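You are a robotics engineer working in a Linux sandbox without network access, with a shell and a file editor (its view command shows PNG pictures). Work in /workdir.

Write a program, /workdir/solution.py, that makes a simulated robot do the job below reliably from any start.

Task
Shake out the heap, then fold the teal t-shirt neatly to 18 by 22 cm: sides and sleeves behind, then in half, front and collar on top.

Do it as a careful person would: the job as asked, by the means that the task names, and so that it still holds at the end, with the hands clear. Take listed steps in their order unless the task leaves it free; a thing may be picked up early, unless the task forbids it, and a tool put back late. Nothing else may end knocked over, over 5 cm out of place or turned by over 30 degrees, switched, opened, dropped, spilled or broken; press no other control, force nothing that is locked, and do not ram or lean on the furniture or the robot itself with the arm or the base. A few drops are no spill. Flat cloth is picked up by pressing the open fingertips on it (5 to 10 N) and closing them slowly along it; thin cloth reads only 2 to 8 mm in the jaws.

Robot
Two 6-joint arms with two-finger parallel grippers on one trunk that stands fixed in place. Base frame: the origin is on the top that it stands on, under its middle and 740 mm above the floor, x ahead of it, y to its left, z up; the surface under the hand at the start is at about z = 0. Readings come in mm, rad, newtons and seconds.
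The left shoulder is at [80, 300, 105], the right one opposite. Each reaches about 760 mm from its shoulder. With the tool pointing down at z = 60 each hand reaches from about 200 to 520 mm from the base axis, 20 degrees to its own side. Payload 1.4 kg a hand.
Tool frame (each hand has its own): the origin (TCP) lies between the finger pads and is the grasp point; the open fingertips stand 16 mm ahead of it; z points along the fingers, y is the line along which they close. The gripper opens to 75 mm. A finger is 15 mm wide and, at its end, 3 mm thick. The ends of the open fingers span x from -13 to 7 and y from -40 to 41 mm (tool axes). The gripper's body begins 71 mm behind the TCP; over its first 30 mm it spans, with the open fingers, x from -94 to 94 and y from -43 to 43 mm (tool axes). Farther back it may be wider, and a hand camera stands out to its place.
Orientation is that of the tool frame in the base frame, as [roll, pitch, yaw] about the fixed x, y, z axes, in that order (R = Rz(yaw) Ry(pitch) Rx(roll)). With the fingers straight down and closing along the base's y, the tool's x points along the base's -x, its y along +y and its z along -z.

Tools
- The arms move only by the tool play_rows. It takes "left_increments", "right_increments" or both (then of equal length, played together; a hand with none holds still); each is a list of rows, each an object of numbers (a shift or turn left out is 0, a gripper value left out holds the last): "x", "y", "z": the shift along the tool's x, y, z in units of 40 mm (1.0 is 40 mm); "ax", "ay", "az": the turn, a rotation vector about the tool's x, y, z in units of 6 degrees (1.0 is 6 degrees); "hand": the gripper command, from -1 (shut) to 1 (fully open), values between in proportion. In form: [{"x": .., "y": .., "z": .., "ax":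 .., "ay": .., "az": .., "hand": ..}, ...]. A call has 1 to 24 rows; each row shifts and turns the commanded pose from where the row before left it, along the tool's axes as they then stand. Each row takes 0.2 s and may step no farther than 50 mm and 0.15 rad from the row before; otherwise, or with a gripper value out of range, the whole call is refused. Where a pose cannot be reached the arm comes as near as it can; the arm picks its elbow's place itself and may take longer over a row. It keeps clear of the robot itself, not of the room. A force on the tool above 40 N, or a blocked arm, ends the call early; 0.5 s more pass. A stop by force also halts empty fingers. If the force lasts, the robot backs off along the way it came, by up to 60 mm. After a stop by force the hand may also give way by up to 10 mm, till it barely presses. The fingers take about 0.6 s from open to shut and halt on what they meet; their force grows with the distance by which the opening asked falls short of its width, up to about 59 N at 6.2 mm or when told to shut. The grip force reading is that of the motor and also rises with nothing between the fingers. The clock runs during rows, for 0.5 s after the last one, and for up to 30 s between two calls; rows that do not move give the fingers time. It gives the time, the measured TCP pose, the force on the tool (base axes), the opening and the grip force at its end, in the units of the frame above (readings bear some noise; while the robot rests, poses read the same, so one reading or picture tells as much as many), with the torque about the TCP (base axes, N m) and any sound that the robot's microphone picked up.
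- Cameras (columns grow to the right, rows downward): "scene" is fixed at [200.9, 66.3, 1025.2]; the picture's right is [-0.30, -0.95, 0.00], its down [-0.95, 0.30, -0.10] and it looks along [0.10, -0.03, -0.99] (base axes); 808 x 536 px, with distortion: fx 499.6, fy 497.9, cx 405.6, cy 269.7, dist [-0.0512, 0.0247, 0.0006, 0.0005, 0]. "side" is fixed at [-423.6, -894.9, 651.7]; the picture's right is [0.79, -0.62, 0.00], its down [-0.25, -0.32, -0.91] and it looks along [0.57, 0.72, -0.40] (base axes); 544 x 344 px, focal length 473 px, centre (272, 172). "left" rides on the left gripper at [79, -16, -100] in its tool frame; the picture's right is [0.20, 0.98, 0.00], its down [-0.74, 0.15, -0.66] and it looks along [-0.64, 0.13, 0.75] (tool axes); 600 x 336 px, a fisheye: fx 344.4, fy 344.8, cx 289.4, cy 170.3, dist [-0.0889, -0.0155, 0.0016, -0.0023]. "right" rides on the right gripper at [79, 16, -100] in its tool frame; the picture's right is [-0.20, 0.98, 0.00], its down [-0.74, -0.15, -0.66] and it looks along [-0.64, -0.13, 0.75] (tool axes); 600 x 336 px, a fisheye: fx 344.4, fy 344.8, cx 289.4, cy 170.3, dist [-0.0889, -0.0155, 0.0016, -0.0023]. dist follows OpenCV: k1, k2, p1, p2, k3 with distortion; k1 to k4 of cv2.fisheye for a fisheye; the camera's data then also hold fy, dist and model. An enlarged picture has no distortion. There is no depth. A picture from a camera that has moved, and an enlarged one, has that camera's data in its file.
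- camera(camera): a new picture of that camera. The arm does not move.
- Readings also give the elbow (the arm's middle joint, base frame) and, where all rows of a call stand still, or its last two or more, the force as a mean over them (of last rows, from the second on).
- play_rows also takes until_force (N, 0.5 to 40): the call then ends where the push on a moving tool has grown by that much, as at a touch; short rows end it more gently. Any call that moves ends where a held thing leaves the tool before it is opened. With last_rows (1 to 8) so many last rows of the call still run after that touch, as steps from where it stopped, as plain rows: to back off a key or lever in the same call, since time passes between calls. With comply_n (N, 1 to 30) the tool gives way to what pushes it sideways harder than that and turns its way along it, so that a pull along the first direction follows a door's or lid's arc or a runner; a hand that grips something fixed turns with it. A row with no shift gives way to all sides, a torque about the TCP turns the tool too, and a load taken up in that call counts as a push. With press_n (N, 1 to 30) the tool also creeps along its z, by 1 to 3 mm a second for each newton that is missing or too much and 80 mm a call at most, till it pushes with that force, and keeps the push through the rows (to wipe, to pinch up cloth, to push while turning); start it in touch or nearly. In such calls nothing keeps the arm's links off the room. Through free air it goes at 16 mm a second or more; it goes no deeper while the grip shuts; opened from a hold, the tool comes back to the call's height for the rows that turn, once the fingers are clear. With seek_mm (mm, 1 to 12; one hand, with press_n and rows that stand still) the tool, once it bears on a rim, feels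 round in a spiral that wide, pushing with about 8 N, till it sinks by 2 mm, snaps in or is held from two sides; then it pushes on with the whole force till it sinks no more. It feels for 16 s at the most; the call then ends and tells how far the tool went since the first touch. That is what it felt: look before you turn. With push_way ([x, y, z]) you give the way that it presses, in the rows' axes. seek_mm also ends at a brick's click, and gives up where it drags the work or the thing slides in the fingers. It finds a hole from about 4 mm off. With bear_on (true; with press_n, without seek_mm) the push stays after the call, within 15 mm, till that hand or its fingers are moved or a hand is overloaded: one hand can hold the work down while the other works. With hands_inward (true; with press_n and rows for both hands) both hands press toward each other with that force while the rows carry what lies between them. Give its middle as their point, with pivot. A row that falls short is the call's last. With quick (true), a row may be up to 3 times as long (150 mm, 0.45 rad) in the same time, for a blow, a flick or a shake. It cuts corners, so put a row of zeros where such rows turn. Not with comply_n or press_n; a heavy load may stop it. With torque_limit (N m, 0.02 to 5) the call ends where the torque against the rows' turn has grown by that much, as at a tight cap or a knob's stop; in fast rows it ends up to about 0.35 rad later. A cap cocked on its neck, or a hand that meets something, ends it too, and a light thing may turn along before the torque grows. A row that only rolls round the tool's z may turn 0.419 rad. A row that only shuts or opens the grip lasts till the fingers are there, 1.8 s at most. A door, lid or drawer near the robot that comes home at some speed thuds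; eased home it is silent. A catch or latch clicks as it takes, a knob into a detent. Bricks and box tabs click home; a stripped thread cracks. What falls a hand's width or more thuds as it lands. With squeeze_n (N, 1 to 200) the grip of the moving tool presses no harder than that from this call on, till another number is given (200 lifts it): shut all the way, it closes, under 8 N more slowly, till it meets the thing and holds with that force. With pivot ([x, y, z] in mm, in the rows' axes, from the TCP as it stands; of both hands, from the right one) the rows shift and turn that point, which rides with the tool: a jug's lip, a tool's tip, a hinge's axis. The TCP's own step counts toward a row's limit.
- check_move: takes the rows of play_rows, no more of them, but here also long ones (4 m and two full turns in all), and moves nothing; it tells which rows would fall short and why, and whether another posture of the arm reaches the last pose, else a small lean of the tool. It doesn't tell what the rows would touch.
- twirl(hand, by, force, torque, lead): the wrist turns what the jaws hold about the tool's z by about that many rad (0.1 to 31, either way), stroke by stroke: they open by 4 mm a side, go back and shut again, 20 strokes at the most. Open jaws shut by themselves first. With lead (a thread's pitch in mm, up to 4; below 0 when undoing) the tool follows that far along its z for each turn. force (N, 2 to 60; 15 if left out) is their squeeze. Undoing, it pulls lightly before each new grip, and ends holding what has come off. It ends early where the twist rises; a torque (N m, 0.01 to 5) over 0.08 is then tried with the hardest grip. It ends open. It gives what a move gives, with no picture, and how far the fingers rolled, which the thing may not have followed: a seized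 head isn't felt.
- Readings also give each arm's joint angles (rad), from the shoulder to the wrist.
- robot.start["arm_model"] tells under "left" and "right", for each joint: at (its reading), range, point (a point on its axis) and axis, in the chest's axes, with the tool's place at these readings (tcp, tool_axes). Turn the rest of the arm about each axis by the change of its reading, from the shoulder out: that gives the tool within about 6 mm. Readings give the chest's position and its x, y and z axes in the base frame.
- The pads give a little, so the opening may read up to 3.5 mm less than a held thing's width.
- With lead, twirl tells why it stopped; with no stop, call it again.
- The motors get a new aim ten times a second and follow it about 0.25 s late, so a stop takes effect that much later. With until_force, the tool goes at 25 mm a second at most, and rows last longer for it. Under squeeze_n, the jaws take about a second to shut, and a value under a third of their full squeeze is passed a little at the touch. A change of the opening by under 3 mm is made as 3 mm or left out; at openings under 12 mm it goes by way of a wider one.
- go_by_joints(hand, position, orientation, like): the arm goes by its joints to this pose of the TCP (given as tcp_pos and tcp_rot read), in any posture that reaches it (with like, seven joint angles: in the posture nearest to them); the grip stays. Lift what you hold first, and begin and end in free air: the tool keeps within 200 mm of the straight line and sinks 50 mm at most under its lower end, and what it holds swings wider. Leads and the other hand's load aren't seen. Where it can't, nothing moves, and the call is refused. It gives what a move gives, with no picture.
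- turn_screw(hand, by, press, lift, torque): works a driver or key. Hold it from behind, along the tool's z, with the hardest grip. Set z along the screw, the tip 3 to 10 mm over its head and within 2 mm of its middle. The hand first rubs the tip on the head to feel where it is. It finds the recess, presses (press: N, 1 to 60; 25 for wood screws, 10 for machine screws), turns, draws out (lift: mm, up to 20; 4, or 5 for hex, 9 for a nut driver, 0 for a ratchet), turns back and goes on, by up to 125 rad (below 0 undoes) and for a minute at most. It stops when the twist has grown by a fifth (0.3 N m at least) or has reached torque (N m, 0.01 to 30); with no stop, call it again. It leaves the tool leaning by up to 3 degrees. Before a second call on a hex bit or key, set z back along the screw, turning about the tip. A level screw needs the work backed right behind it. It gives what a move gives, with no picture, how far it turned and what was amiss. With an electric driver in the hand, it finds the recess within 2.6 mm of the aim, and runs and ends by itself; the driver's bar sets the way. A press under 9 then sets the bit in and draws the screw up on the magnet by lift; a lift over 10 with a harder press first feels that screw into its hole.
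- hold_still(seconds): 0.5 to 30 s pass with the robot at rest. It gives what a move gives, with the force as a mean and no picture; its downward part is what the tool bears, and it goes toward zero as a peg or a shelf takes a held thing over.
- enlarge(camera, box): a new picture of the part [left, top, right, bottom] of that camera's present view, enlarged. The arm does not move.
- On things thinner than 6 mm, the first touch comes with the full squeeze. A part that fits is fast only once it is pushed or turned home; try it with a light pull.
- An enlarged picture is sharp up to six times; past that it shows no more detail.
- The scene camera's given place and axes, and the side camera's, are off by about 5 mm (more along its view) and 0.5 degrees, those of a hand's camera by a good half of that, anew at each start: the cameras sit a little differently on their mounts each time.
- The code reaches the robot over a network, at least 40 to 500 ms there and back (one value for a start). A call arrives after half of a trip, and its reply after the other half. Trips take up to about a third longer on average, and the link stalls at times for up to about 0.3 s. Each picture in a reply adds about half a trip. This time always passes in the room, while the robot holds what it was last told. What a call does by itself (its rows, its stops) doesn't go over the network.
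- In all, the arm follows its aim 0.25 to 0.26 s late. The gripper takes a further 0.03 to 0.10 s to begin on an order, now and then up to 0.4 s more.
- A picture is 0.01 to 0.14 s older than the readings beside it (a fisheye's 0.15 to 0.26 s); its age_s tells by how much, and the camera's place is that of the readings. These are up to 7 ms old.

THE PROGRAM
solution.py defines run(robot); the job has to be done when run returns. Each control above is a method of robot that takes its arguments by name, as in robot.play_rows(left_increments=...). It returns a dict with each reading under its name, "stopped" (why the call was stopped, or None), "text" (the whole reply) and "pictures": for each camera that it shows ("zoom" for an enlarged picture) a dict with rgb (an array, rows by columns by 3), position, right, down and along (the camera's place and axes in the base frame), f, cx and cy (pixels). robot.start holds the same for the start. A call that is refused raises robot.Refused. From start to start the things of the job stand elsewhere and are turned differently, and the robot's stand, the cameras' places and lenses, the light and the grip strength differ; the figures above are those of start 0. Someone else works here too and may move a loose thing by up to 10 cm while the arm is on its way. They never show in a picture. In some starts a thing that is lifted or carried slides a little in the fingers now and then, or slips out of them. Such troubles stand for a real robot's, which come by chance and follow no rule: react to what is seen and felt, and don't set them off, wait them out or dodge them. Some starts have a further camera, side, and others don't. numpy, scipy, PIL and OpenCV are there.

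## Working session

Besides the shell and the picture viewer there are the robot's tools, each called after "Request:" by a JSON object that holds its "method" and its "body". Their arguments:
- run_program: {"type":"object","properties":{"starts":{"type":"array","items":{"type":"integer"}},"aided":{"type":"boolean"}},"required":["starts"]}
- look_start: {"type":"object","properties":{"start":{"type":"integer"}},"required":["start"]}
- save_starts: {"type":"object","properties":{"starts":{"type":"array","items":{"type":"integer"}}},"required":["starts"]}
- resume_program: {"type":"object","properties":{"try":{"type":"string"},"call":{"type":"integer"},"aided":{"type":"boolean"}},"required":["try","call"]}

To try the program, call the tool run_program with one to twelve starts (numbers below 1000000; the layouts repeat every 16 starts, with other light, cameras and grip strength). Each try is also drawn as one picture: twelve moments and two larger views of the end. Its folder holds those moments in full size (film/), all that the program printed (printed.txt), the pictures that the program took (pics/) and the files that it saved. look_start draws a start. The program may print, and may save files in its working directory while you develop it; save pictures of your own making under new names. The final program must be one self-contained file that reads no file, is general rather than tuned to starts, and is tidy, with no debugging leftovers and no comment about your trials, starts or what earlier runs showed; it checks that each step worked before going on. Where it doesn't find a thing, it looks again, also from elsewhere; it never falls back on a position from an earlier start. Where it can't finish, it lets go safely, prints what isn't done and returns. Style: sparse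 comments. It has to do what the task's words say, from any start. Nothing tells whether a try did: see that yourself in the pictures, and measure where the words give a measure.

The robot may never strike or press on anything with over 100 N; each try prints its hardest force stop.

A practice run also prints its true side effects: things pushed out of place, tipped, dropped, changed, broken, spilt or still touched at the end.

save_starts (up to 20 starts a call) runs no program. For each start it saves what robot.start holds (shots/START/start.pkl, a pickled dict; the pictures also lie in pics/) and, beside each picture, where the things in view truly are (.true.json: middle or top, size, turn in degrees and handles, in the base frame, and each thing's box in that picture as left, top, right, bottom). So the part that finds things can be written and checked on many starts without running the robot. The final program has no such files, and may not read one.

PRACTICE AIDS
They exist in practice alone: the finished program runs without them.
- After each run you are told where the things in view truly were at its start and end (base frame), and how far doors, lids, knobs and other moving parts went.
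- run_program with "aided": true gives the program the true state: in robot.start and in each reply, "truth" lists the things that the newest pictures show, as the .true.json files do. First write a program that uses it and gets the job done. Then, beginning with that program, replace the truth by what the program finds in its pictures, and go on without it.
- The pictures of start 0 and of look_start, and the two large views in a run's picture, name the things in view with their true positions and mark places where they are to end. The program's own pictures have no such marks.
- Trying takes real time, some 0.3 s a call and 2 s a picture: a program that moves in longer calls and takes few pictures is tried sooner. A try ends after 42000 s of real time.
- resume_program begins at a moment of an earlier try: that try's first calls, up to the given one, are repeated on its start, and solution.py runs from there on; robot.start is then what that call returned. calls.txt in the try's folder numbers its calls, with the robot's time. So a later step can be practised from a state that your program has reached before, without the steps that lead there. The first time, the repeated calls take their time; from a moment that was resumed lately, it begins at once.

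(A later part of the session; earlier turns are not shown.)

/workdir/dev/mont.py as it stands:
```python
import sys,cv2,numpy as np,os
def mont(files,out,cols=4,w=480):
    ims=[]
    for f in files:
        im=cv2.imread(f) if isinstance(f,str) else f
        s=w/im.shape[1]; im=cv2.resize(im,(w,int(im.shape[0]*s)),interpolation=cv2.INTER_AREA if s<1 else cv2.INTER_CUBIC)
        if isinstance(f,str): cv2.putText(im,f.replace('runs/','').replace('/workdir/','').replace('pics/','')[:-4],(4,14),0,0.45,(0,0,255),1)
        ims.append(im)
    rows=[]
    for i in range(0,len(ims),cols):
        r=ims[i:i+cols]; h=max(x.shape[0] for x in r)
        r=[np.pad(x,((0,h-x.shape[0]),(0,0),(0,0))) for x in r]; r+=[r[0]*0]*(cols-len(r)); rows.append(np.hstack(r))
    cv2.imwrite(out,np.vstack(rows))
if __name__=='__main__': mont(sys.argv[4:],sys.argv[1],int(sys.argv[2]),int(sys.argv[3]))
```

```bash
cd /workdir; cat dev/hook.py; echo ------; cat dev/exp.py; echo ------; cat dev/exp_fold.py; echo -----; cat dev/build.sh dev/show.sh; echo ----; cat dev/off.py; echo ----; cat dev/fake3.py; echo ---; cat dev/top.py
```

```text
# ================================================================ development only
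import os, pickle, time, sys, traceback, builtins
START = int(os.getcwd().split('_start')[-1].split('_')[0]); RUN = os.path.basename(os.getcwd()).split('_')[0]
LOG = open('log.txt', 'w'); T0 = time.time(); COUNT = [0, 0]; LIMIT = [200]
np.set_printoptions(precision=2, suppress=True, linewidth=200)
def print(*a): builtins.print(*a, file=LOG, flush=True)
class Timeout(Exception): pass
class Spy:
    def __init__(s, robot): s.r = robot; s.start = robot.start; s.Refused = robot.Refused; s.last = robot.start
    def __getattr__(s, name):
        def call(**kw):
            s.last = getattr(s.r, name)(**kw); COUNT[1] += 1; return s.last
        return call
_move = Arms.move
def move(self, *steps, **kw):
    if self.state['clock'] > LIMIT[0]: raise Timeout()
    try: _move(self, *steps, **kw)
    finally:
        r = self.state
        odd = [l for l in r['text'].split('\n') if not l.startswith(('left_', 'right_', 'chest', 'clock', 'stops so')) and 'joints allow' not in l]
        if odd: print('   !', odd)
        print(f"#{COUNT[1]} [{r['clock']:.1f}|{time.time()-T0:.0f}] {sys._getframe(1).f_code.co_name}", ' | '.join(
            f"{k[0]} {np.round(self.tip(k)).astype(int)} e{np.round(-self.lag(k)).astype(int)} F{np.round(r[k+'_force']).astype(int)} o{r[k+'_opening']} f{r[k+'_finger_force']:.0f} t{np.degrees(np.arcsin(self.pose(k).axes[2,1])):.0f}" for k in SIDES if any(k in s for s in steps)))
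Arms.move = move
_look = Job.look
def px(p): return tuple(int(v) for v in (np.asarray(p)[:2] - CORNER)[::-1])
def save(view): cv2.imwrite(view.name + '.jpg', view.im[::-1, ::-1, ::-1][60:, 160:880])
def look(self):
    view = _look(self); r = self.robot.last; p = r['pictures']['scene']; call = COUNT[1]
    f = sys._getframe(1); tag = f.f_code.co_name
    if tag == 'grasp': return view
    if tag == 'survey': tag = f.f_back.f_code.co_name
    truth = ([t for t in r.get('truth') or [] if 'shirt' in t['name']] or [None])[0]
    rec = {'scene': p, 'truth': truth, 'read': {k: v for k, v in self.arms.state.items() if k != 'pictures'}}
    view.im = view.top.copy()
    if len(view.points) and ZOOM:
        uv = View.sample(self.overhead.lookup.transpose(2, 0, 1)[0], view.outline), View.sample(self.overhead.lookup.transpose(2, 0, 1)[1], view.outline)
        box = [max(uv[0].min() - 8, 0), max(uv[1].min() - 8, 0), min(uv[0].max() + 8, 807), min(uv[1].max() + 8, 535)]
        if tag.startswith(('fold', 'lay')):
            rec['zoom'] = self.robot.enlarge(camera='scene', box=[int(v) for v in box])['pictures']['zoom']
    COUNT[0] += 1; view.name = f'v{COUNT[0]:02d}_{tag}'
    pickle.dump(rec, open(view.name + '.pkl', 'wb'))
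    if 'zoom' in rec: cv2.imwrite('z' + view.name[1:] + '.jpg', rec['zoom']['rgb'][..., ::-1])
    print(f'#{call}   ', view.name, 'area', len(view.points), 'print', view.print_area, *(('open', truth['lies_open'], 'top', truth['top_z'], np.array(truth['own_corners'] + [truth['neck']]).astype(int).tolist()) if truth else ()))
    if truth:
        for q in truth['own_corners'] + [truth['neck']]: cv2.circle(view.im, px(q), 4, (255, 0, 0), 1)
    self.shown = view; save(view)
    return view
Job.look = look
_grasp = Job.grasp
def grasp(self, poses, *a):
    for k, (tip, axes, gap) in poses.items():
        d = axes[:2, 1]; xy = tip[:2]
        cv2.line(self.shown.im, px(xy + gap / 2 * d), px(xy - gap / 2 * d), (255, 255, 0), 2)
        print('    pinch', k, xy, 'closing %.0f' % np.degrees(angle(d)), 'fingers', axes[:, 2])
    save(self.shown)
    return _grasp(self, poses, *a)
Job.grasp = grasp
_path = Arms.path
def path(self, steps):
    out = _path(self, steps); least = (999,)
    for i in range(len(next(iter(out.values())))):
        now = {k: out[k][i] if k in out else self.aim[k] for k in SIDES}
        a, b = (posture(k, *now[k][:2])[1] for k in SIDES)
        d = np.linalg.norm(a[:, None] - b, axis=2) - RADII[:, None] - RADII
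        least = min(least, (round(d.min()), 'row', i, 'balls', *map(int, np.unravel_index(d.argmin(), d.shape))))
        for k in out:
            m = room(k, *now[k][:2], self.wall)
            if m < 0.0: print('    ? room', k, i, now[k].tip, round(m, 2))
    if least[0] < 15: print('    ? arms apart', least)
    return out
Arms.path = path
ZOOM = True
def run(robot):
    print('began', time.strftime('%H:%M:%S'), os.getcwd(), V)
    try: experiment(Job(Spy(robot)))
    except Exception: print(traceback.format_exc())
------
V = dict(half_inset=9, half_gap=36, half_end=10, half_low=18, half_z=80, half_slope=1.4, half_wipe=(-14, -3))
def experiment(job):
    LIMIT[0] = job.arms.state['clock'] + 100
    job.fold_in_half()
------
V = dict(relax=10, hem_taut=6, far=522, near=84, half_inset=12, half_gap=40, half_line=2, half_low=28, half_z=80, half_wipe=(-14, -3),
         left=dict(u=125, inset=(9, 7), tilt=45, line=(6, -1), low=(25, 20), wipe=((-35, 0), (-25, -3))),
         right=dict(u=125, inset=(9, 7), tilt=45, line=(14, 5), low=(25, 20), wipe=((-35, 0), (-25, -3))))
def experiment(job):
    LIMIT[0] = job.arms.state['clock'] + 100
    frame = Frame(job.survey())
    print('frame', frame.origin, frame.along, frame.width, frame.uneven, frame.length)
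    for side in SIDES:
        try: job.fold_side(side, frame)
        except Setback as e:
            print('setback', e); job.let_go(*SIDES); V[side]['inset'] = (12, 14); job.fold_side(side, frame)
    job.fold_in_half()
-----
#!/bin/sh
cd /workdir; cat dev/part1.py dev/part2.py dev/hook.py ${1:-dev/exp.py} > solution.py
#!/bin/sh
# show.sh RUNDIR : log and metric views
cd /workdir; R=$(ls -d runs/$1* | tail -1); date; cut -c1-220 $R/log.txt | tail -n +2; shift
F=""; for n in "$@"; do F="$F $(ls $R/v$n*.pkl)"; done
python3 dev/top.py /tmp/m.png 3 $F
----
exec(open('/workdir/dev/part1.py').read())
import pickle,glob,os
class R: pass
def load(f,first=None):
    d=pickle.load(open(f,'rb')); no=int(f.split('_start')[-1].split('/')[0])%16
    st=pickle.load(open(f'/workdir/shots/{no}/start.pkl','rb')) if first is None else None
    ov=Overhead(st['pictures']['scene'] if first is None and int(f.split('_start')[-1].split('/')[0])<16 else pickle.load(open(first or sorted(glob.glob(os.path.dirname(f)+'/v*.pkl'))[0],'rb'))['scene'])
    r=R(); r.start=d['read']; arms=Arms(r,590)
    return View(ov,d['scene'],arms),d,arms
----
"""kinematic stand-in that feeds given saved pictures in turn: fake3.py START pkl..."""
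import sys,os,pickle,runpy,numpy as np
sys.path.insert(0,'/workdir/dev')
from fake import Fake
class F(Fake):
    def camera(s,camera):
        f=sys._getframe(1); names=[]
        while f: names.append(f.f_code.co_name); f=f.f_back
        if 'grasp' not in names: s.i+=1
        d=pickle.load(open(s.files[min(s.i,len(s.files)-1)],'rb'))
        r=s.reply(); r['pictures'][camera]=d['scene']; s.t+=.3; return r
    def reply(s):
        r=Fake.reply(s); tip={k:s.p[k]+s.R[k]@[-3,0,16] for k in s.p}
        for k in s.p: r[k+'_tcp_pos'][2]+=max(0,2-tip[k][2])
        return r
no=int(sys.argv[1]); files=[os.path.abspath(f) for f in sys.argv[2:]]
d=f'/tmp/fake/x_start{no}'; os.makedirs(d,exist_ok=True); os.chdir(d)
r=F(no%16); r.i=-1; r.files=files
runpy.run_path('/workdir/solution.py')['run'](r); print(open('log.txt').read())
---
"""metric top views with a grid from saved zooms: top.py out.png cols pkl..."""
import sys,pickle,os
exec(open('/workdir/dev/part1.py').read())
def top(f,k=1.15,x0=30,x1=570,y=240):
    d=pickle.load(open(f,'rb')); run=os.path.dirname(f); no=int(run.split('_start')[-1])
    pic=d.get('zoom',d['scene']); ov=Overhead(d['scene'])
    first=sorted(g for g in os.listdir(run) if g.endswith('.pkl'))[0]
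    X,Y=np.meshgrid(np.arange(x1,x0,-1/k),np.arange(y,-y,-1/k),indexing='ij')
    got={}
    class O(Overhead):
        def set_up(s,p,shift,scale): got['c']=shift,scale; Overhead.set_up(s,p,shift,scale)
    O(pickle.load(open(os.path.join(run,first),'rb'))['scene']); shift,scale=got['c']
    z=(X+1j*Y)*scale+shift; P=np.dstack([z.real,z.imag,np.full(X.shape,8.)])
    im=cv2.remap(d['scene']['rgb'],project(d['scene'],P),None,cv2.INTER_CUBIC)
    if 'zoom' in d: cv2.remap(pic['rgb'],project(pic,P),None,cv2.INTER_CUBIC,dst=im,borderMode=cv2.BORDER_TRANSPARENT)
    im=np.ascontiguousarray(im[...,::-1])
    for x in range(50,x1,50):
        for yy in range(-200,201,50): cv2.drawMarker(im,(int((y-yy)*k),int((x1-x)*k)),(0,0,255) if yy==0 or x%100==0 and yy%100==0 else (0,0,0),cv2.MARKER_CROSS,5)
        if x%100==0: cv2.putText(im,str(x),(2,int((x1-x)*k)+4),0,.4,(0,0,160))
    cv2.putText(im,os.path.basename(run)+'/'+os.path.basename(f)[:-4],(2,12),0,.45,(0,0,255)); return im
ims=[top(f) for f in sys.argv[3:]]; c=int(sys.argv[2]); ims+=[ims[0]*0]*(-len(ims)%c)
cv2.imwrite(sys.argv[1],np.vstack([np.hstack(ims[i:i+c]) for i in range(0,len(ims),c)]))
```

```bash
cd /workdir; ls runs/019_start4 runs/020_start4 runs/009_start4; cut -c1-230 runs/019_start4/log.txt; cut -c1-230 runs/020_start4/log.txt; python3 dev/top.py /tmp/m.png 3 runs/019_start4/v0[1-6]*.pkl runs/020_start4/v*.pkl; nproc
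```

```text
runs/009_start4:
calls.txt
film
film.png
log.txt
pics
printed.txt
solution.py
v01_take_hold.jpg
v01_take_hold.pkl
v02_take_tail.jpg
v02_take_tail.pkl
v03_spread.jpg
v03_spread.pkl
v04_spread.jpg
v04_spread.pkl
v05_take_hold.jpg
v05_take_hold.pkl
v06_spread.jpg
v06_spread.pkl
v07_spread.jpg
v07_spread.pkl
v08_take_tail.jpg
v08_take_tail.pkl
v09_spread.jpg
v09_spread.pkl
v10_spread.jpg
v10_spread.pkl
v11_take_hold.jpg
v11_take_hold.pkl
v12_spread.jpg
v12_spread.pkl
v13_spread.jpg
v13_spread.pkl
v14_take_tail.jpg
v14_take_tail.pkl
v15_spread.jpg
v15_spread.pkl
v16_spread.jpg
v16_spread.pkl

runs/019_start4:
calls.txt
film
film.png
log.txt
pics
printed.txt
solution.py
v01_experiment.jpg
v01_experiment.pkl
v02_fold_side.jpg
v02_fold_side.pkl
v03_fold.jpg
v03_fold.pkl
v04_fold_side.jpg
v04_fold_side.pkl
v05_fold.jpg
v05_fold.pkl
v06_fold_in_half.jpg
v06_fold_in_half.pkl
v07_fold.jpg
v07_fold.pkl
v08_fold_in_half.jpg
v08_fold_in_half.pkl
z02_fold_side.jpg
z03_fold.jpg
z04_fold_side.jpg
z05_fold.jpg
z06_fold_in_half.jpg
z07_fold.jpg
z08_fold_in_half.jpg

runs/020_start4:
calls.txt
film
film.png
log.txt
pics
printed.txt
solution.py
v01_fold_in_half.jpg
v01_fold_in_half.pkl
v02_fold.jpg
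v02_fold.pkl
v03_fold_in_half.jpg
v03_fold_in_half.pkl
z01_fold_in_half.jpg
z02_fold.jpg
z03_fold_in_half.jpg
began 23:01:01 /workdir/runs/019_start4 {'relax': 10, 'hem_taut': 6, 'far': 522, 'near': 84, 'half_inset': 12, 'half_gap': 40, 'half_line': 2, 'half_low': 28, 'half_z': 80, 'half_wipe': (-14, -3), 'left': {'u': 125, 'inset': (9, 7
#1    v01_experiment area 132722 print 8296 open 0.9 top 29.0 [[72, 166, 9], [51, -140, 6], [393, -146, 1], [366, 154, 1], [479, -16, 2]]
frame [63.91  9.71] [ 1.   -0.07] 309.3390871845401 10.33908718454012 421.6859634062225
#2    v02_fold_side area 132719 print 8284 open 0.9 top 29.0 [[72, 166, 9], [51, -140, 6], [393, -146, 1], [366, 154, 1], [479, -16, 2]]
edge left 198.62364878026654 182.17035121671412
edge right 147.0370056968592 152.9760426829663
    pinch left [372.34 179.57] closing 45 fingers [ 0.15 -0.15 -0.98]
    pinch right [117.95 146.51] closing 86 fingers [-0.29  0.02 -0.96]
#5 [75.5|15] grasp l [372 187  65] e[0 7 5] F[-1  2  0] o36.0 f0 t0 | r [116 146  67] e[-2  0  7] F[-1 -7 -1] o35.6 f0 t1
#7 [76.9|28] grasp l [381 182   5] e[ 9  3 12] F[1 1 2] o36.0 f0 t0 | r [115 149   8] e[-3  3 15] F[2 3 5] o35.8 f0 t1
#8 [77.9|46] grasp l [380 181   5] e[ 8  1 12] F[ 1 -1  4] o1.6 f55 t-0 | r [114 149   8] e[-4  3 15] F[1 1 5] o2.2 f55 t1
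#9 [80.3|86] fold l [362   3  33] e[1 4 8] F[-2  4  0] o1.6 f55 t5 | r [108  55  18] e[-4  1 -2] F[2 2 0] o2.2 f55 t42
#10    v03_fold area 54833 print 632 open 0.72 top 38.0 [[58, 52, 11], [51, -140, 4], [393, -146, 1], [360, 24, 12], [478, -15, 2]]
#12 [84.5|130] fold l [294 413 167] e[4 3 2] F[-2 -1 -3] o74.6 f0 t-0 | r [ 288 -404  164] e[-2  6 -1] F[-2  2 -2] o74.9 f0 t0
#13    v04_fold_side area 106221 print 5861 open 0.72 top 37.0 [[60, 53, 12], [51, -140, 4], [393, -146, 1], [359, 21, 12], [478, -15, 2]]
edge left 152.2855894907039 98.48669915736956
edge right 178.2063315014972 93.54009151587974
    pinch left [  99.33 -138.2 ] closing 86 fingers [-0.29  0.02 -0.96]
    pinch right [ 348.92 -178.5 ] closing 127 fingers [ 0.17  0.13 -0.98]
#16 [87.4|139] grasp l [ 108 -135   66] e[8 3 6] F[-1  6 -2] o35.6 f0 t-0 | r [ 342 -182   59] e[-7 -3 -1] F[-2 -2 -2] o35.9 f0 t0
#18 [88.8|149] grasp l [ 107 -141   10] e[ 8 -3 17] F[ 0 -1  6] o35.6 f0 t-1 | r [ 350 -178    3] e[ 1  0 10] F[ 1 -1 10] o35.9 f0 t0
#19 [94.5|244] grasp l [ 105 -139   11] e[ 6 -1 18] F[ 0 -1  5] o2.9 f55 t-1 | r [ 347 -173    4] e[-1  5 11] F[-1  0  7] o6.2 f8 t1
#20 [97.0|297] fold l [113 -32  23] e[ 7 -1  3] F[ 2 -3 -1] o2.7 f55 t-42 | r [350 -51  27] e[-8 -1  2] F[-2 -3 -1] o5.9 f6 t-5
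#21    v05_fold area 38563 print 14 open 0.5 top 49.0 [[53, 45, 12], [72, -52, 24], [397, -48, 13], [355, 19, 12], [474, -17, 2]]
#23 [101.0|354] fold l [297 410 164] e[ 7  0 -1] F[-2 -3 -2] o75.0 f0 t-1 | r [ 289 -412  160] e[-1 -2 -5] F[-2  2 -2] o75.0 f0 t-1
#24    v06_fold_in_half area 71774 print 1775 open 0.5 top 49.0 [[53, 45, 12], [55, -7, 17], [399, -46, 11], [354, 20, 11], [474, -17, 2]]
strip [54.53 19.73] [ 1.   -0.09] 171.35439653902938 1.6456034609706194 427.63945647862965
{'left': array([397.09,  74.65]), 'right': array([411.14, -61.77])}
plan refused right hand would fall short: row 14, 15 (row 14: the arm would meet the robot's body; short by 26.0 mm and 0.0 rad; another posture of the arm reaches the last pose)
    ? arms apart (6, 'row', 27, 'balls', 5, 5)
plan refused right hand would fall short: row 14, 15 (row 14: the arm would meet the robot's body; short by 25.0 mm and 0.017 rad; another posture of the arm reaches the last pose)
plan refused right hand would fall short: row 15, 16 (row 15: the arm would meet the robot's body; short by 29.0 mm and 0.035 rad; another posture of the arm reaches the last pose)
plan refused right hand would fall short: row 15, 16 (row 15: the arm would meet the robot's body; short by 22.0 mm and 0.017 rad; another posture of the arm reaches the last pose)
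plan refused right hand would fall short: row 14, 15 (row 14: the arm would meet the robot's body; short by 10.0 mm and 0.0 rad; another posture of the arm reaches the last pose)
    ? arms apart (6, 'row', 30, 'balls', 5, 5)
plan refused right hand would fall short: row 14, 15 (row 14: the arm would meet the robot's body; short by 8.0 mm and 0.0 rad; another posture of the arm reaches the last pose)
plan refused right hand would fall short: row 15, 16 (row 15: the arm would meet the robot's body; short by 19.0 mm and 0.0 rad; another posture of the arm reaches the last pose)
    ? arms apart (14, 'row', 30, 'balls', 5, 5)
plan refused right hand would fall short: row 15, 16 (row 15: the arm would meet the robot's body; short by 5.0 mm and 0.0 rad; another posture of the arm reaches the last pose)
    pinch left [456.59  59.73] closing 40 fingers [ 0.35 -0.42 -0.84]
    pinch right [458.78 -77.4 ] closing 130 fingers [ 0.42  0.35 -0.84]
#35 [104.5|371] grasp l [459  66  66] e[3 6 6] F[-4  3  0] o40.0 f0 t0 | r [456 -80  59] e[-3 -2 -1] F[-4 -2 -2] o40.0 f0 t0
#37 [105.9|386] grasp l [468  59  14] e[12 -1 21] F[1 0 2] o40.0 f0 t1 | r [464 -73   8] e[ 6  4 15] F[-1 -1  2] o40.0 f0 t-0
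#38 [107.3|420] grasp l [467  57  13] e[11 -3 20] F[0 0 3] o2.1 f55 t0 | r [465 -71   8] e[ 6  6 15] F[0 1 3] o2.9 f55 t0
#39 [112.0|544] fold l [127  75  40] e[ 5 -7 12] F[2 0 2] o2.1 f55 t-2 | r [ 97 -44  39] e[ 0  9 11] F[1 2 3] o2.9 f55 t1
#40    v07_fold area 19999 print 0 open 0.22 top 45.0 [[70, 42, 13], [68, -8, 9], [106, -51, 9], [138, 50, 17], [128, 2, 33]]
#42 [115.6|629] fold l [294 414 165] e[4 4 0] F[-2 -2 -2] o75.0 f0 t-0 | r [ 288 -410  165] e[-2  0  0] F[-2  1 -2] o75.0 f0 t-0
#43    v08_fold_in_half area 31545 print 57 open 0.23 top 63.0 [[70, 40, 12], [69, -6, 9], [106, -49, 13], [139, 51, 19], [127, 4, 34]]
folded ((151.51217651367188, 5.1097564697265625), (179.00949096679688, 188.50662231445312), 83.6598129272461) 31545 57
began 23:19:22 /workdir/runs/020_start4 {'half_inset': 9, 'half_gap': 36, 'half_end': 10, 'half_low': 18, 'half_z': 80, 'half_slope': 1.4, 'half_wipe': (-14, -3)}
#1    v01_fold_in_half area 71784 print 1777 open 0.5 top 49.0 [[53, 45, 12], [55, -7, 17], [399, -46, 11], [354, 20, 11], [474, -17, 2]]
strip [54.75 18.13] [ 1.   -0.07] 171.54692051691254 1.453079483087464 426.9576902973602
{'left': array([400.  ,  72.64]), 'right': array([412.38, -68.04])}
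plan refused left hand would fall short: row 13, 14, 15, 16 (row 13: the arm would meet the robot's body; short by 9.0 mm and 0.017 rad; another posture of the arm reaches the last pose)
right hand would fall short: row 14, 15, 16 (row 14: the arm would meet the robot's body; short by 21.0 mm and 0.017 rad; anot
plan refused right hand would fall short: row 13, 14, 15 (row 13: the arm would meet the robot's body; short by 17.0 mm and 0.017 rad; another posture of the arm reaches the last pose)
plan refused right hand would fall short: row 13, 14 (row 13: the arm would meet the robot's body; short by 17.0 mm and 0.0 rad; another posture of the arm reaches the last pose)
plan refused left hand would fall short: row 14, 15, 16, 17, 18 (row 14: the arm would meet the robot's body; short by 17.0 mm and 0.035 rad; another posture of the arm reaches the last pose)
right hand would fall short: row 14, 15, 16 (row 14: the arm would meet the robot's body; short by 12.0 mm and 0.017 rad;
plan refused right hand would fall short: row 13, 14 (row 13: the arm would meet the robot's body; short by 5.0 mm and 0.0 rad; another posture of the arm reaches the last pose)
plan refused right hand would fall short: row 13, 14 (row 13: the arm would meet the robot's body; short by 5.0 mm and 0.0 rad; another posture of the arm reaches the last pose)
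plan refused left hand would fall short: row 16, 17, 18 (row 16: the arm would meet the robot's body; short by 60.0 mm and 0.401 rad; another posture of the arm reaches the last pose)
right hand would fall short: row 15 (row 15: the arm would meet the robot's body; short by 16.0 mm and 0.0 rad; another posture o
    pinch left [458.97  61.56] closing 41 fingers [ 0.36 -0.41 -0.84]
    pinch right [461.11 -79.65] closing 131 fingers [ 0.41  0.36 -0.84]
#11 [104.9|339] grasp l [452  68  59] e[-7  7 -1] F[-2  3  0] o36.0 f0 t0 | r [460 -79  68] e[-1  0  8] F[ 0 -1  0] o36.0 f0 t1
#13 [106.3|352] grasp l [463  60  13] e[ 4 -1 20] F[0 1 5] o36.0 f0 t1 | r [465 -76   9] e[ 4  4 16] F[-1  0  2] o36.0 f0 t0
#14 [107.7|382] grasp l [462  59  13] e[ 3 -3 20] F[0 0 4] o2.0 f55 t1 | r [465 -75   9] e[ 4  5 16] F[0 0 1] o2.3 f55 t0
#15 [112.0|506] fold l [118  80  27] e[-4 -4  9] F[ 1 -2  2] o2.0 f55 t7 | r [102 -44  36] e[ 3 12 18] F[2 1 2] o2.3 f55 t-7
#16    v02_fold area 24649 print 0 open 0.27 top 45.0 [[53, 56, 12], [49, 7, 16], [150, -50, 19], [206, 38, 14], [125, 6, 33]]
#18 [120.1|778] fold l [288 414 165] e[-2  4  0] F[ 0 -1  0] o74.8 f0 t1 | r [ 290 -409  169] e[0 1 4] F[-2  2 -2] o74.9 f0 t0
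#19    v03_fold_in_half area 38569 print 0 open 0.27 top 41.0 [[52, 59, 12], [49, 7, 15], [156, -47, 22], [208, 38, 17], [83, 13, 12]]
folded ((155.3407440185547, 8.189140319824219), (183.40316772460938, 219.98983764648438), 81.97276306152344) 38569 0
2
```

View /tmp/m.png

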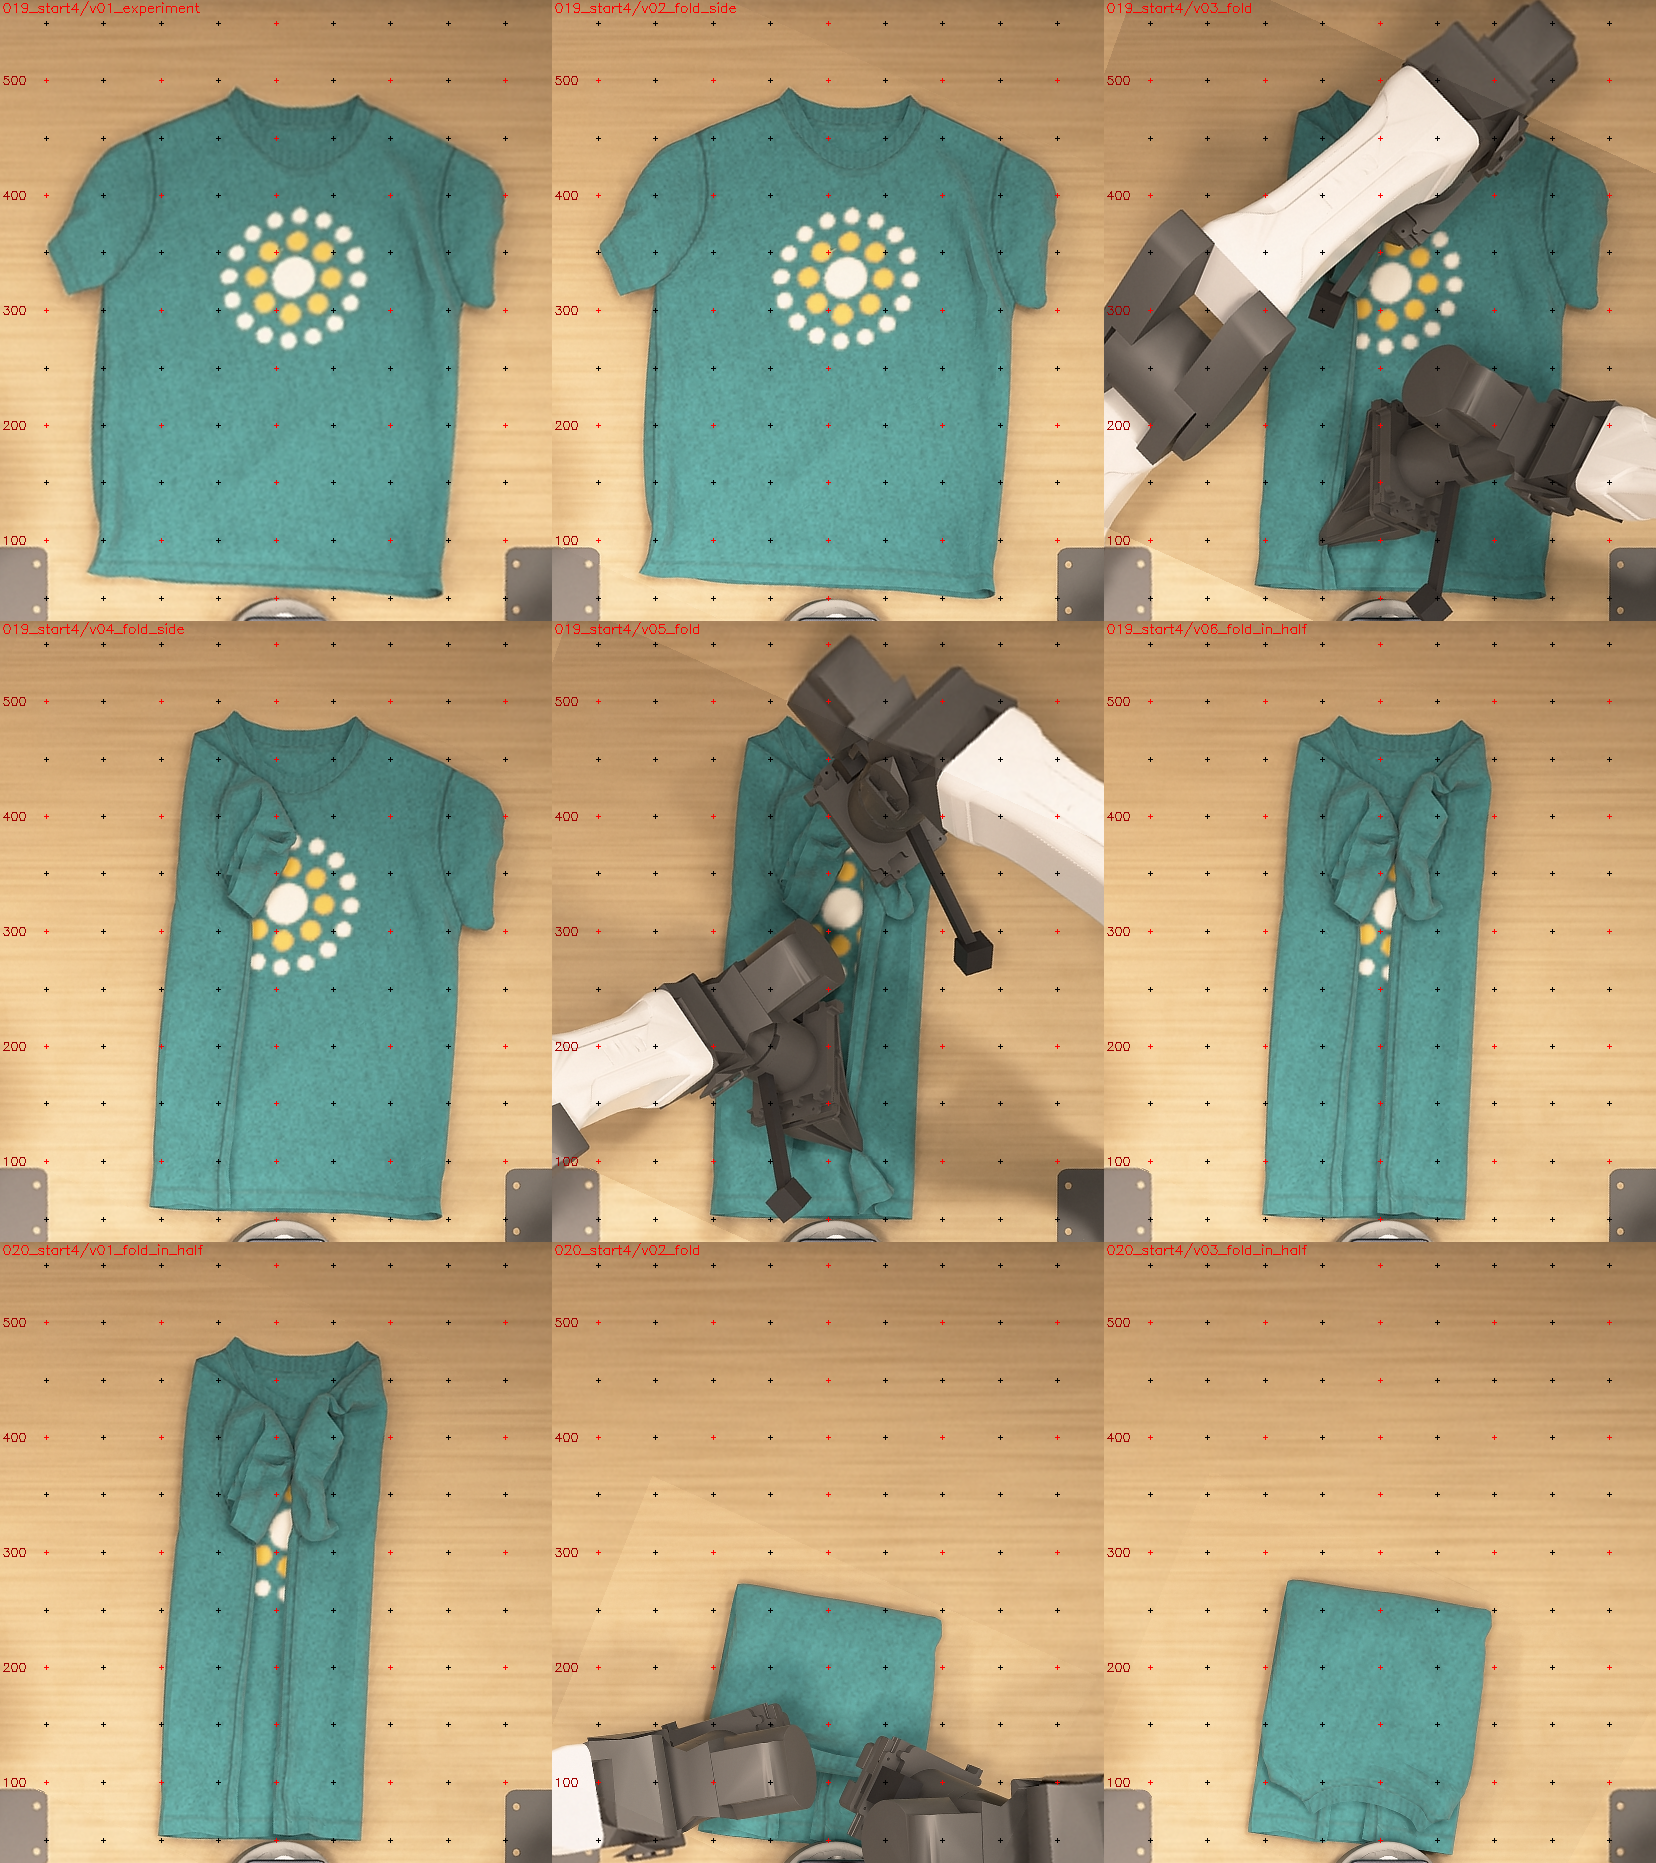

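```bash
cd /workdir; F=""; for s in 0 1 2 4 5 6 9 14; do F="$F $(ls runs/009_start$s/v0[1-6]*.jpg)"; done; python3 dev/mont.py /tmp/m.png 6 300 $F; cut -c1-200 runs/013_start4/log.txt | head -60
```

```text
began 21:31:53 /workdir/runs/013_start4 {'relax': 10, 'hem_taut': 6, 'far': 522, 'near': 84, 'half_u': 48, 'half_inset': 14, 'half_end': 0, 'half_z': 150, 'left': {'u': 92, 's': 82, 'inset': (22, 22),
#1    v01_take_hold area 85236 print 0 open 0.59 top 43.0 [[277, 165, 5], [252, -149, 8], [504, -224, 7], [477, 161, 3], [412, -63, 7]]
    pinch left [293.54 142.55] closing 40 fingers [ 0. -0. -1.]
    pinch right [ 273.02 -134.03] closing 130 fingers [ 0.  0. -1.]
#2 [50.3|7] grasp l [291 144 103] e[-3  2  3] F[-2  3 -2] o39.8 f0 | r [ 263 -133  102] e[-10   1   2] F[-1 -2 -1] o40.0 f0
#4 [51.9|17] grasp l [295 140   2] e[ 1 -3  9] F[2 0 6] o39.6 f0 | r [ 269 -128    3] e[-4  6 10] F[1 2 7] o39.9 f0
#5 [57.5|237] grasp l [293 139   2] e[-1 -3  9] F[0 0 5] o3.1 f55 | r [ 269 -128    3] e[-4  6 10] F[1 1 6] o2.9 f9
#6 [61.4|383] lay_by_hem l [334 138 488] e[ 4 -2 -2] F[ 0  1 -4] o3.0 f55 | r [ 328 -135  496] e[-2  5  6] F[0 1 0] o2.7 f8
    ? arms apart (14, 'row', 23, 'balls', 5, 5)
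#8 [67.9|487] lay_by_hem l [ 85 133   6] e[ 1 -7  8] F[ 1  0 10] o3.0 f55 | r [  81 -131    4] e[-3  9  6] F[1 1 4] o2.6 f9
#9    v02_lay_by_hem area 108965 print 8235 open 0.87 top 29.0 [[79, 158, 17], [58, -136, 16], [394, -146, 1], [366, 154, 1], [479, -16, 2]]
#11 [72.0|525] lay_by_hem l [286 408 161] e[-4 -2 -4] F[-3 -1 -2] o75.0 f0 | r [ 287 -407  166] e[-3  3  1] F[-1  2 -2] o74.6 f0
#12    v03_experiment area 132748 print 8258 open 0.9 top 29.0 [[72, 166, 9], [51, -140, 6], [393, -146, 1], [366, 154, 1], [479, -16, 2]]
frame [63.92  9.71] [ 1.   -0.07] 309.83802119612807 10.838021196128068 421.6710640168184
#13    v04_fold_side area 132759 print 8249 open 0.9 top 29.0 [[72, 166, 9], [51, -140, 6], [393, -146, 1], [366, 154, 1], [479, -16, 2]]
    pinch left [403.52 150.66] closing 64 fingers [ 0. -0. -1.]
    pinch right [154.39 136.52] closing 86 fingers [ 0.    0.05 -1.  ]
    ? arms apart (7, 'row', 8, 'balls', 11, 5)
   ! ['left hand out of reach, approached as far as the arm can: row 9 (row 9: the arm would meet the other arm; short by 11.0 mm and 0.017 rad)', 'right hand out of reach, approached as far as the ar
#15 [75.0|535] grasp l [397 163  60] e[0 0 0] F[-3  1  0] o34.2 f0 | r [151 127  63] e[-3 -9  8] F[-1 -5 -2] o25.6 f0
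   ! ['left hand out of reach, approached as far as the arm can: row 1 (row 1: the arm would meet the other arm; short by 16.0 mm and 0.017 rad)']
#17 [76.0|540] grasp l [404 153  43] e[0 0 0] F[0 0 1] o34.2 f0 | r [151 129  35] e[-3 -8 13] F[1 2 1] o25.6 f0
Traceback (most recent call last):
  File "solution.py", line 824, in run
    try: experiment(Job(Spy(robot)))
         ~~~~~~~~~~^^^^^^^^^^^^^^^^^
  File "solution.py", line 834, in experiment
    for side in SIDES: job.fold_side(side, frame)
                       ~~~~~~~~~~~~~^^^^^^^^^^^^^
  File "solution.py", line 707, in fold_side
    self.grasp({hand: pose(hand, v[hand], 0, 0, W["gap"][hand == helper]) for hand in SIDES}, view, 55)
    ~~~~~~~~~~^^^^^^^^^^^^^^^^^^^^^^^^^^^^^^^^^^^^^^^^^^^^^^^^^^^^^^^^^^^^^^^^^^^^^^^^^^^^^^^^^^^^^^^^^
  File "solution.py", line 805, in grasp
    return _grasp(self, poses, *a)
  File "solution.py", line 530, in grasp
    arms.move(*steps, down_to(22, pace=50), down_to(-7, rows=2))
    ~~~~~~~~~^^^^^^^^^^^^^^^^^^^^^^^^^^^^^^^^^^^^^^^^^^^^^^^^^^^
  File "solution.py", line 765, in move
    try: _move(self, *steps, **kw)
         ~~~~~^^^^^^^^^^^^^^^^^^^^
  File "solution.py", line 248, in move
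    raise Setback(f"a move ended early: {self.state['stopped'] or short[0]}")
<run_path>.Setback: a move ended early: left hand out of reach, approached as far as the arm can: row 1
```

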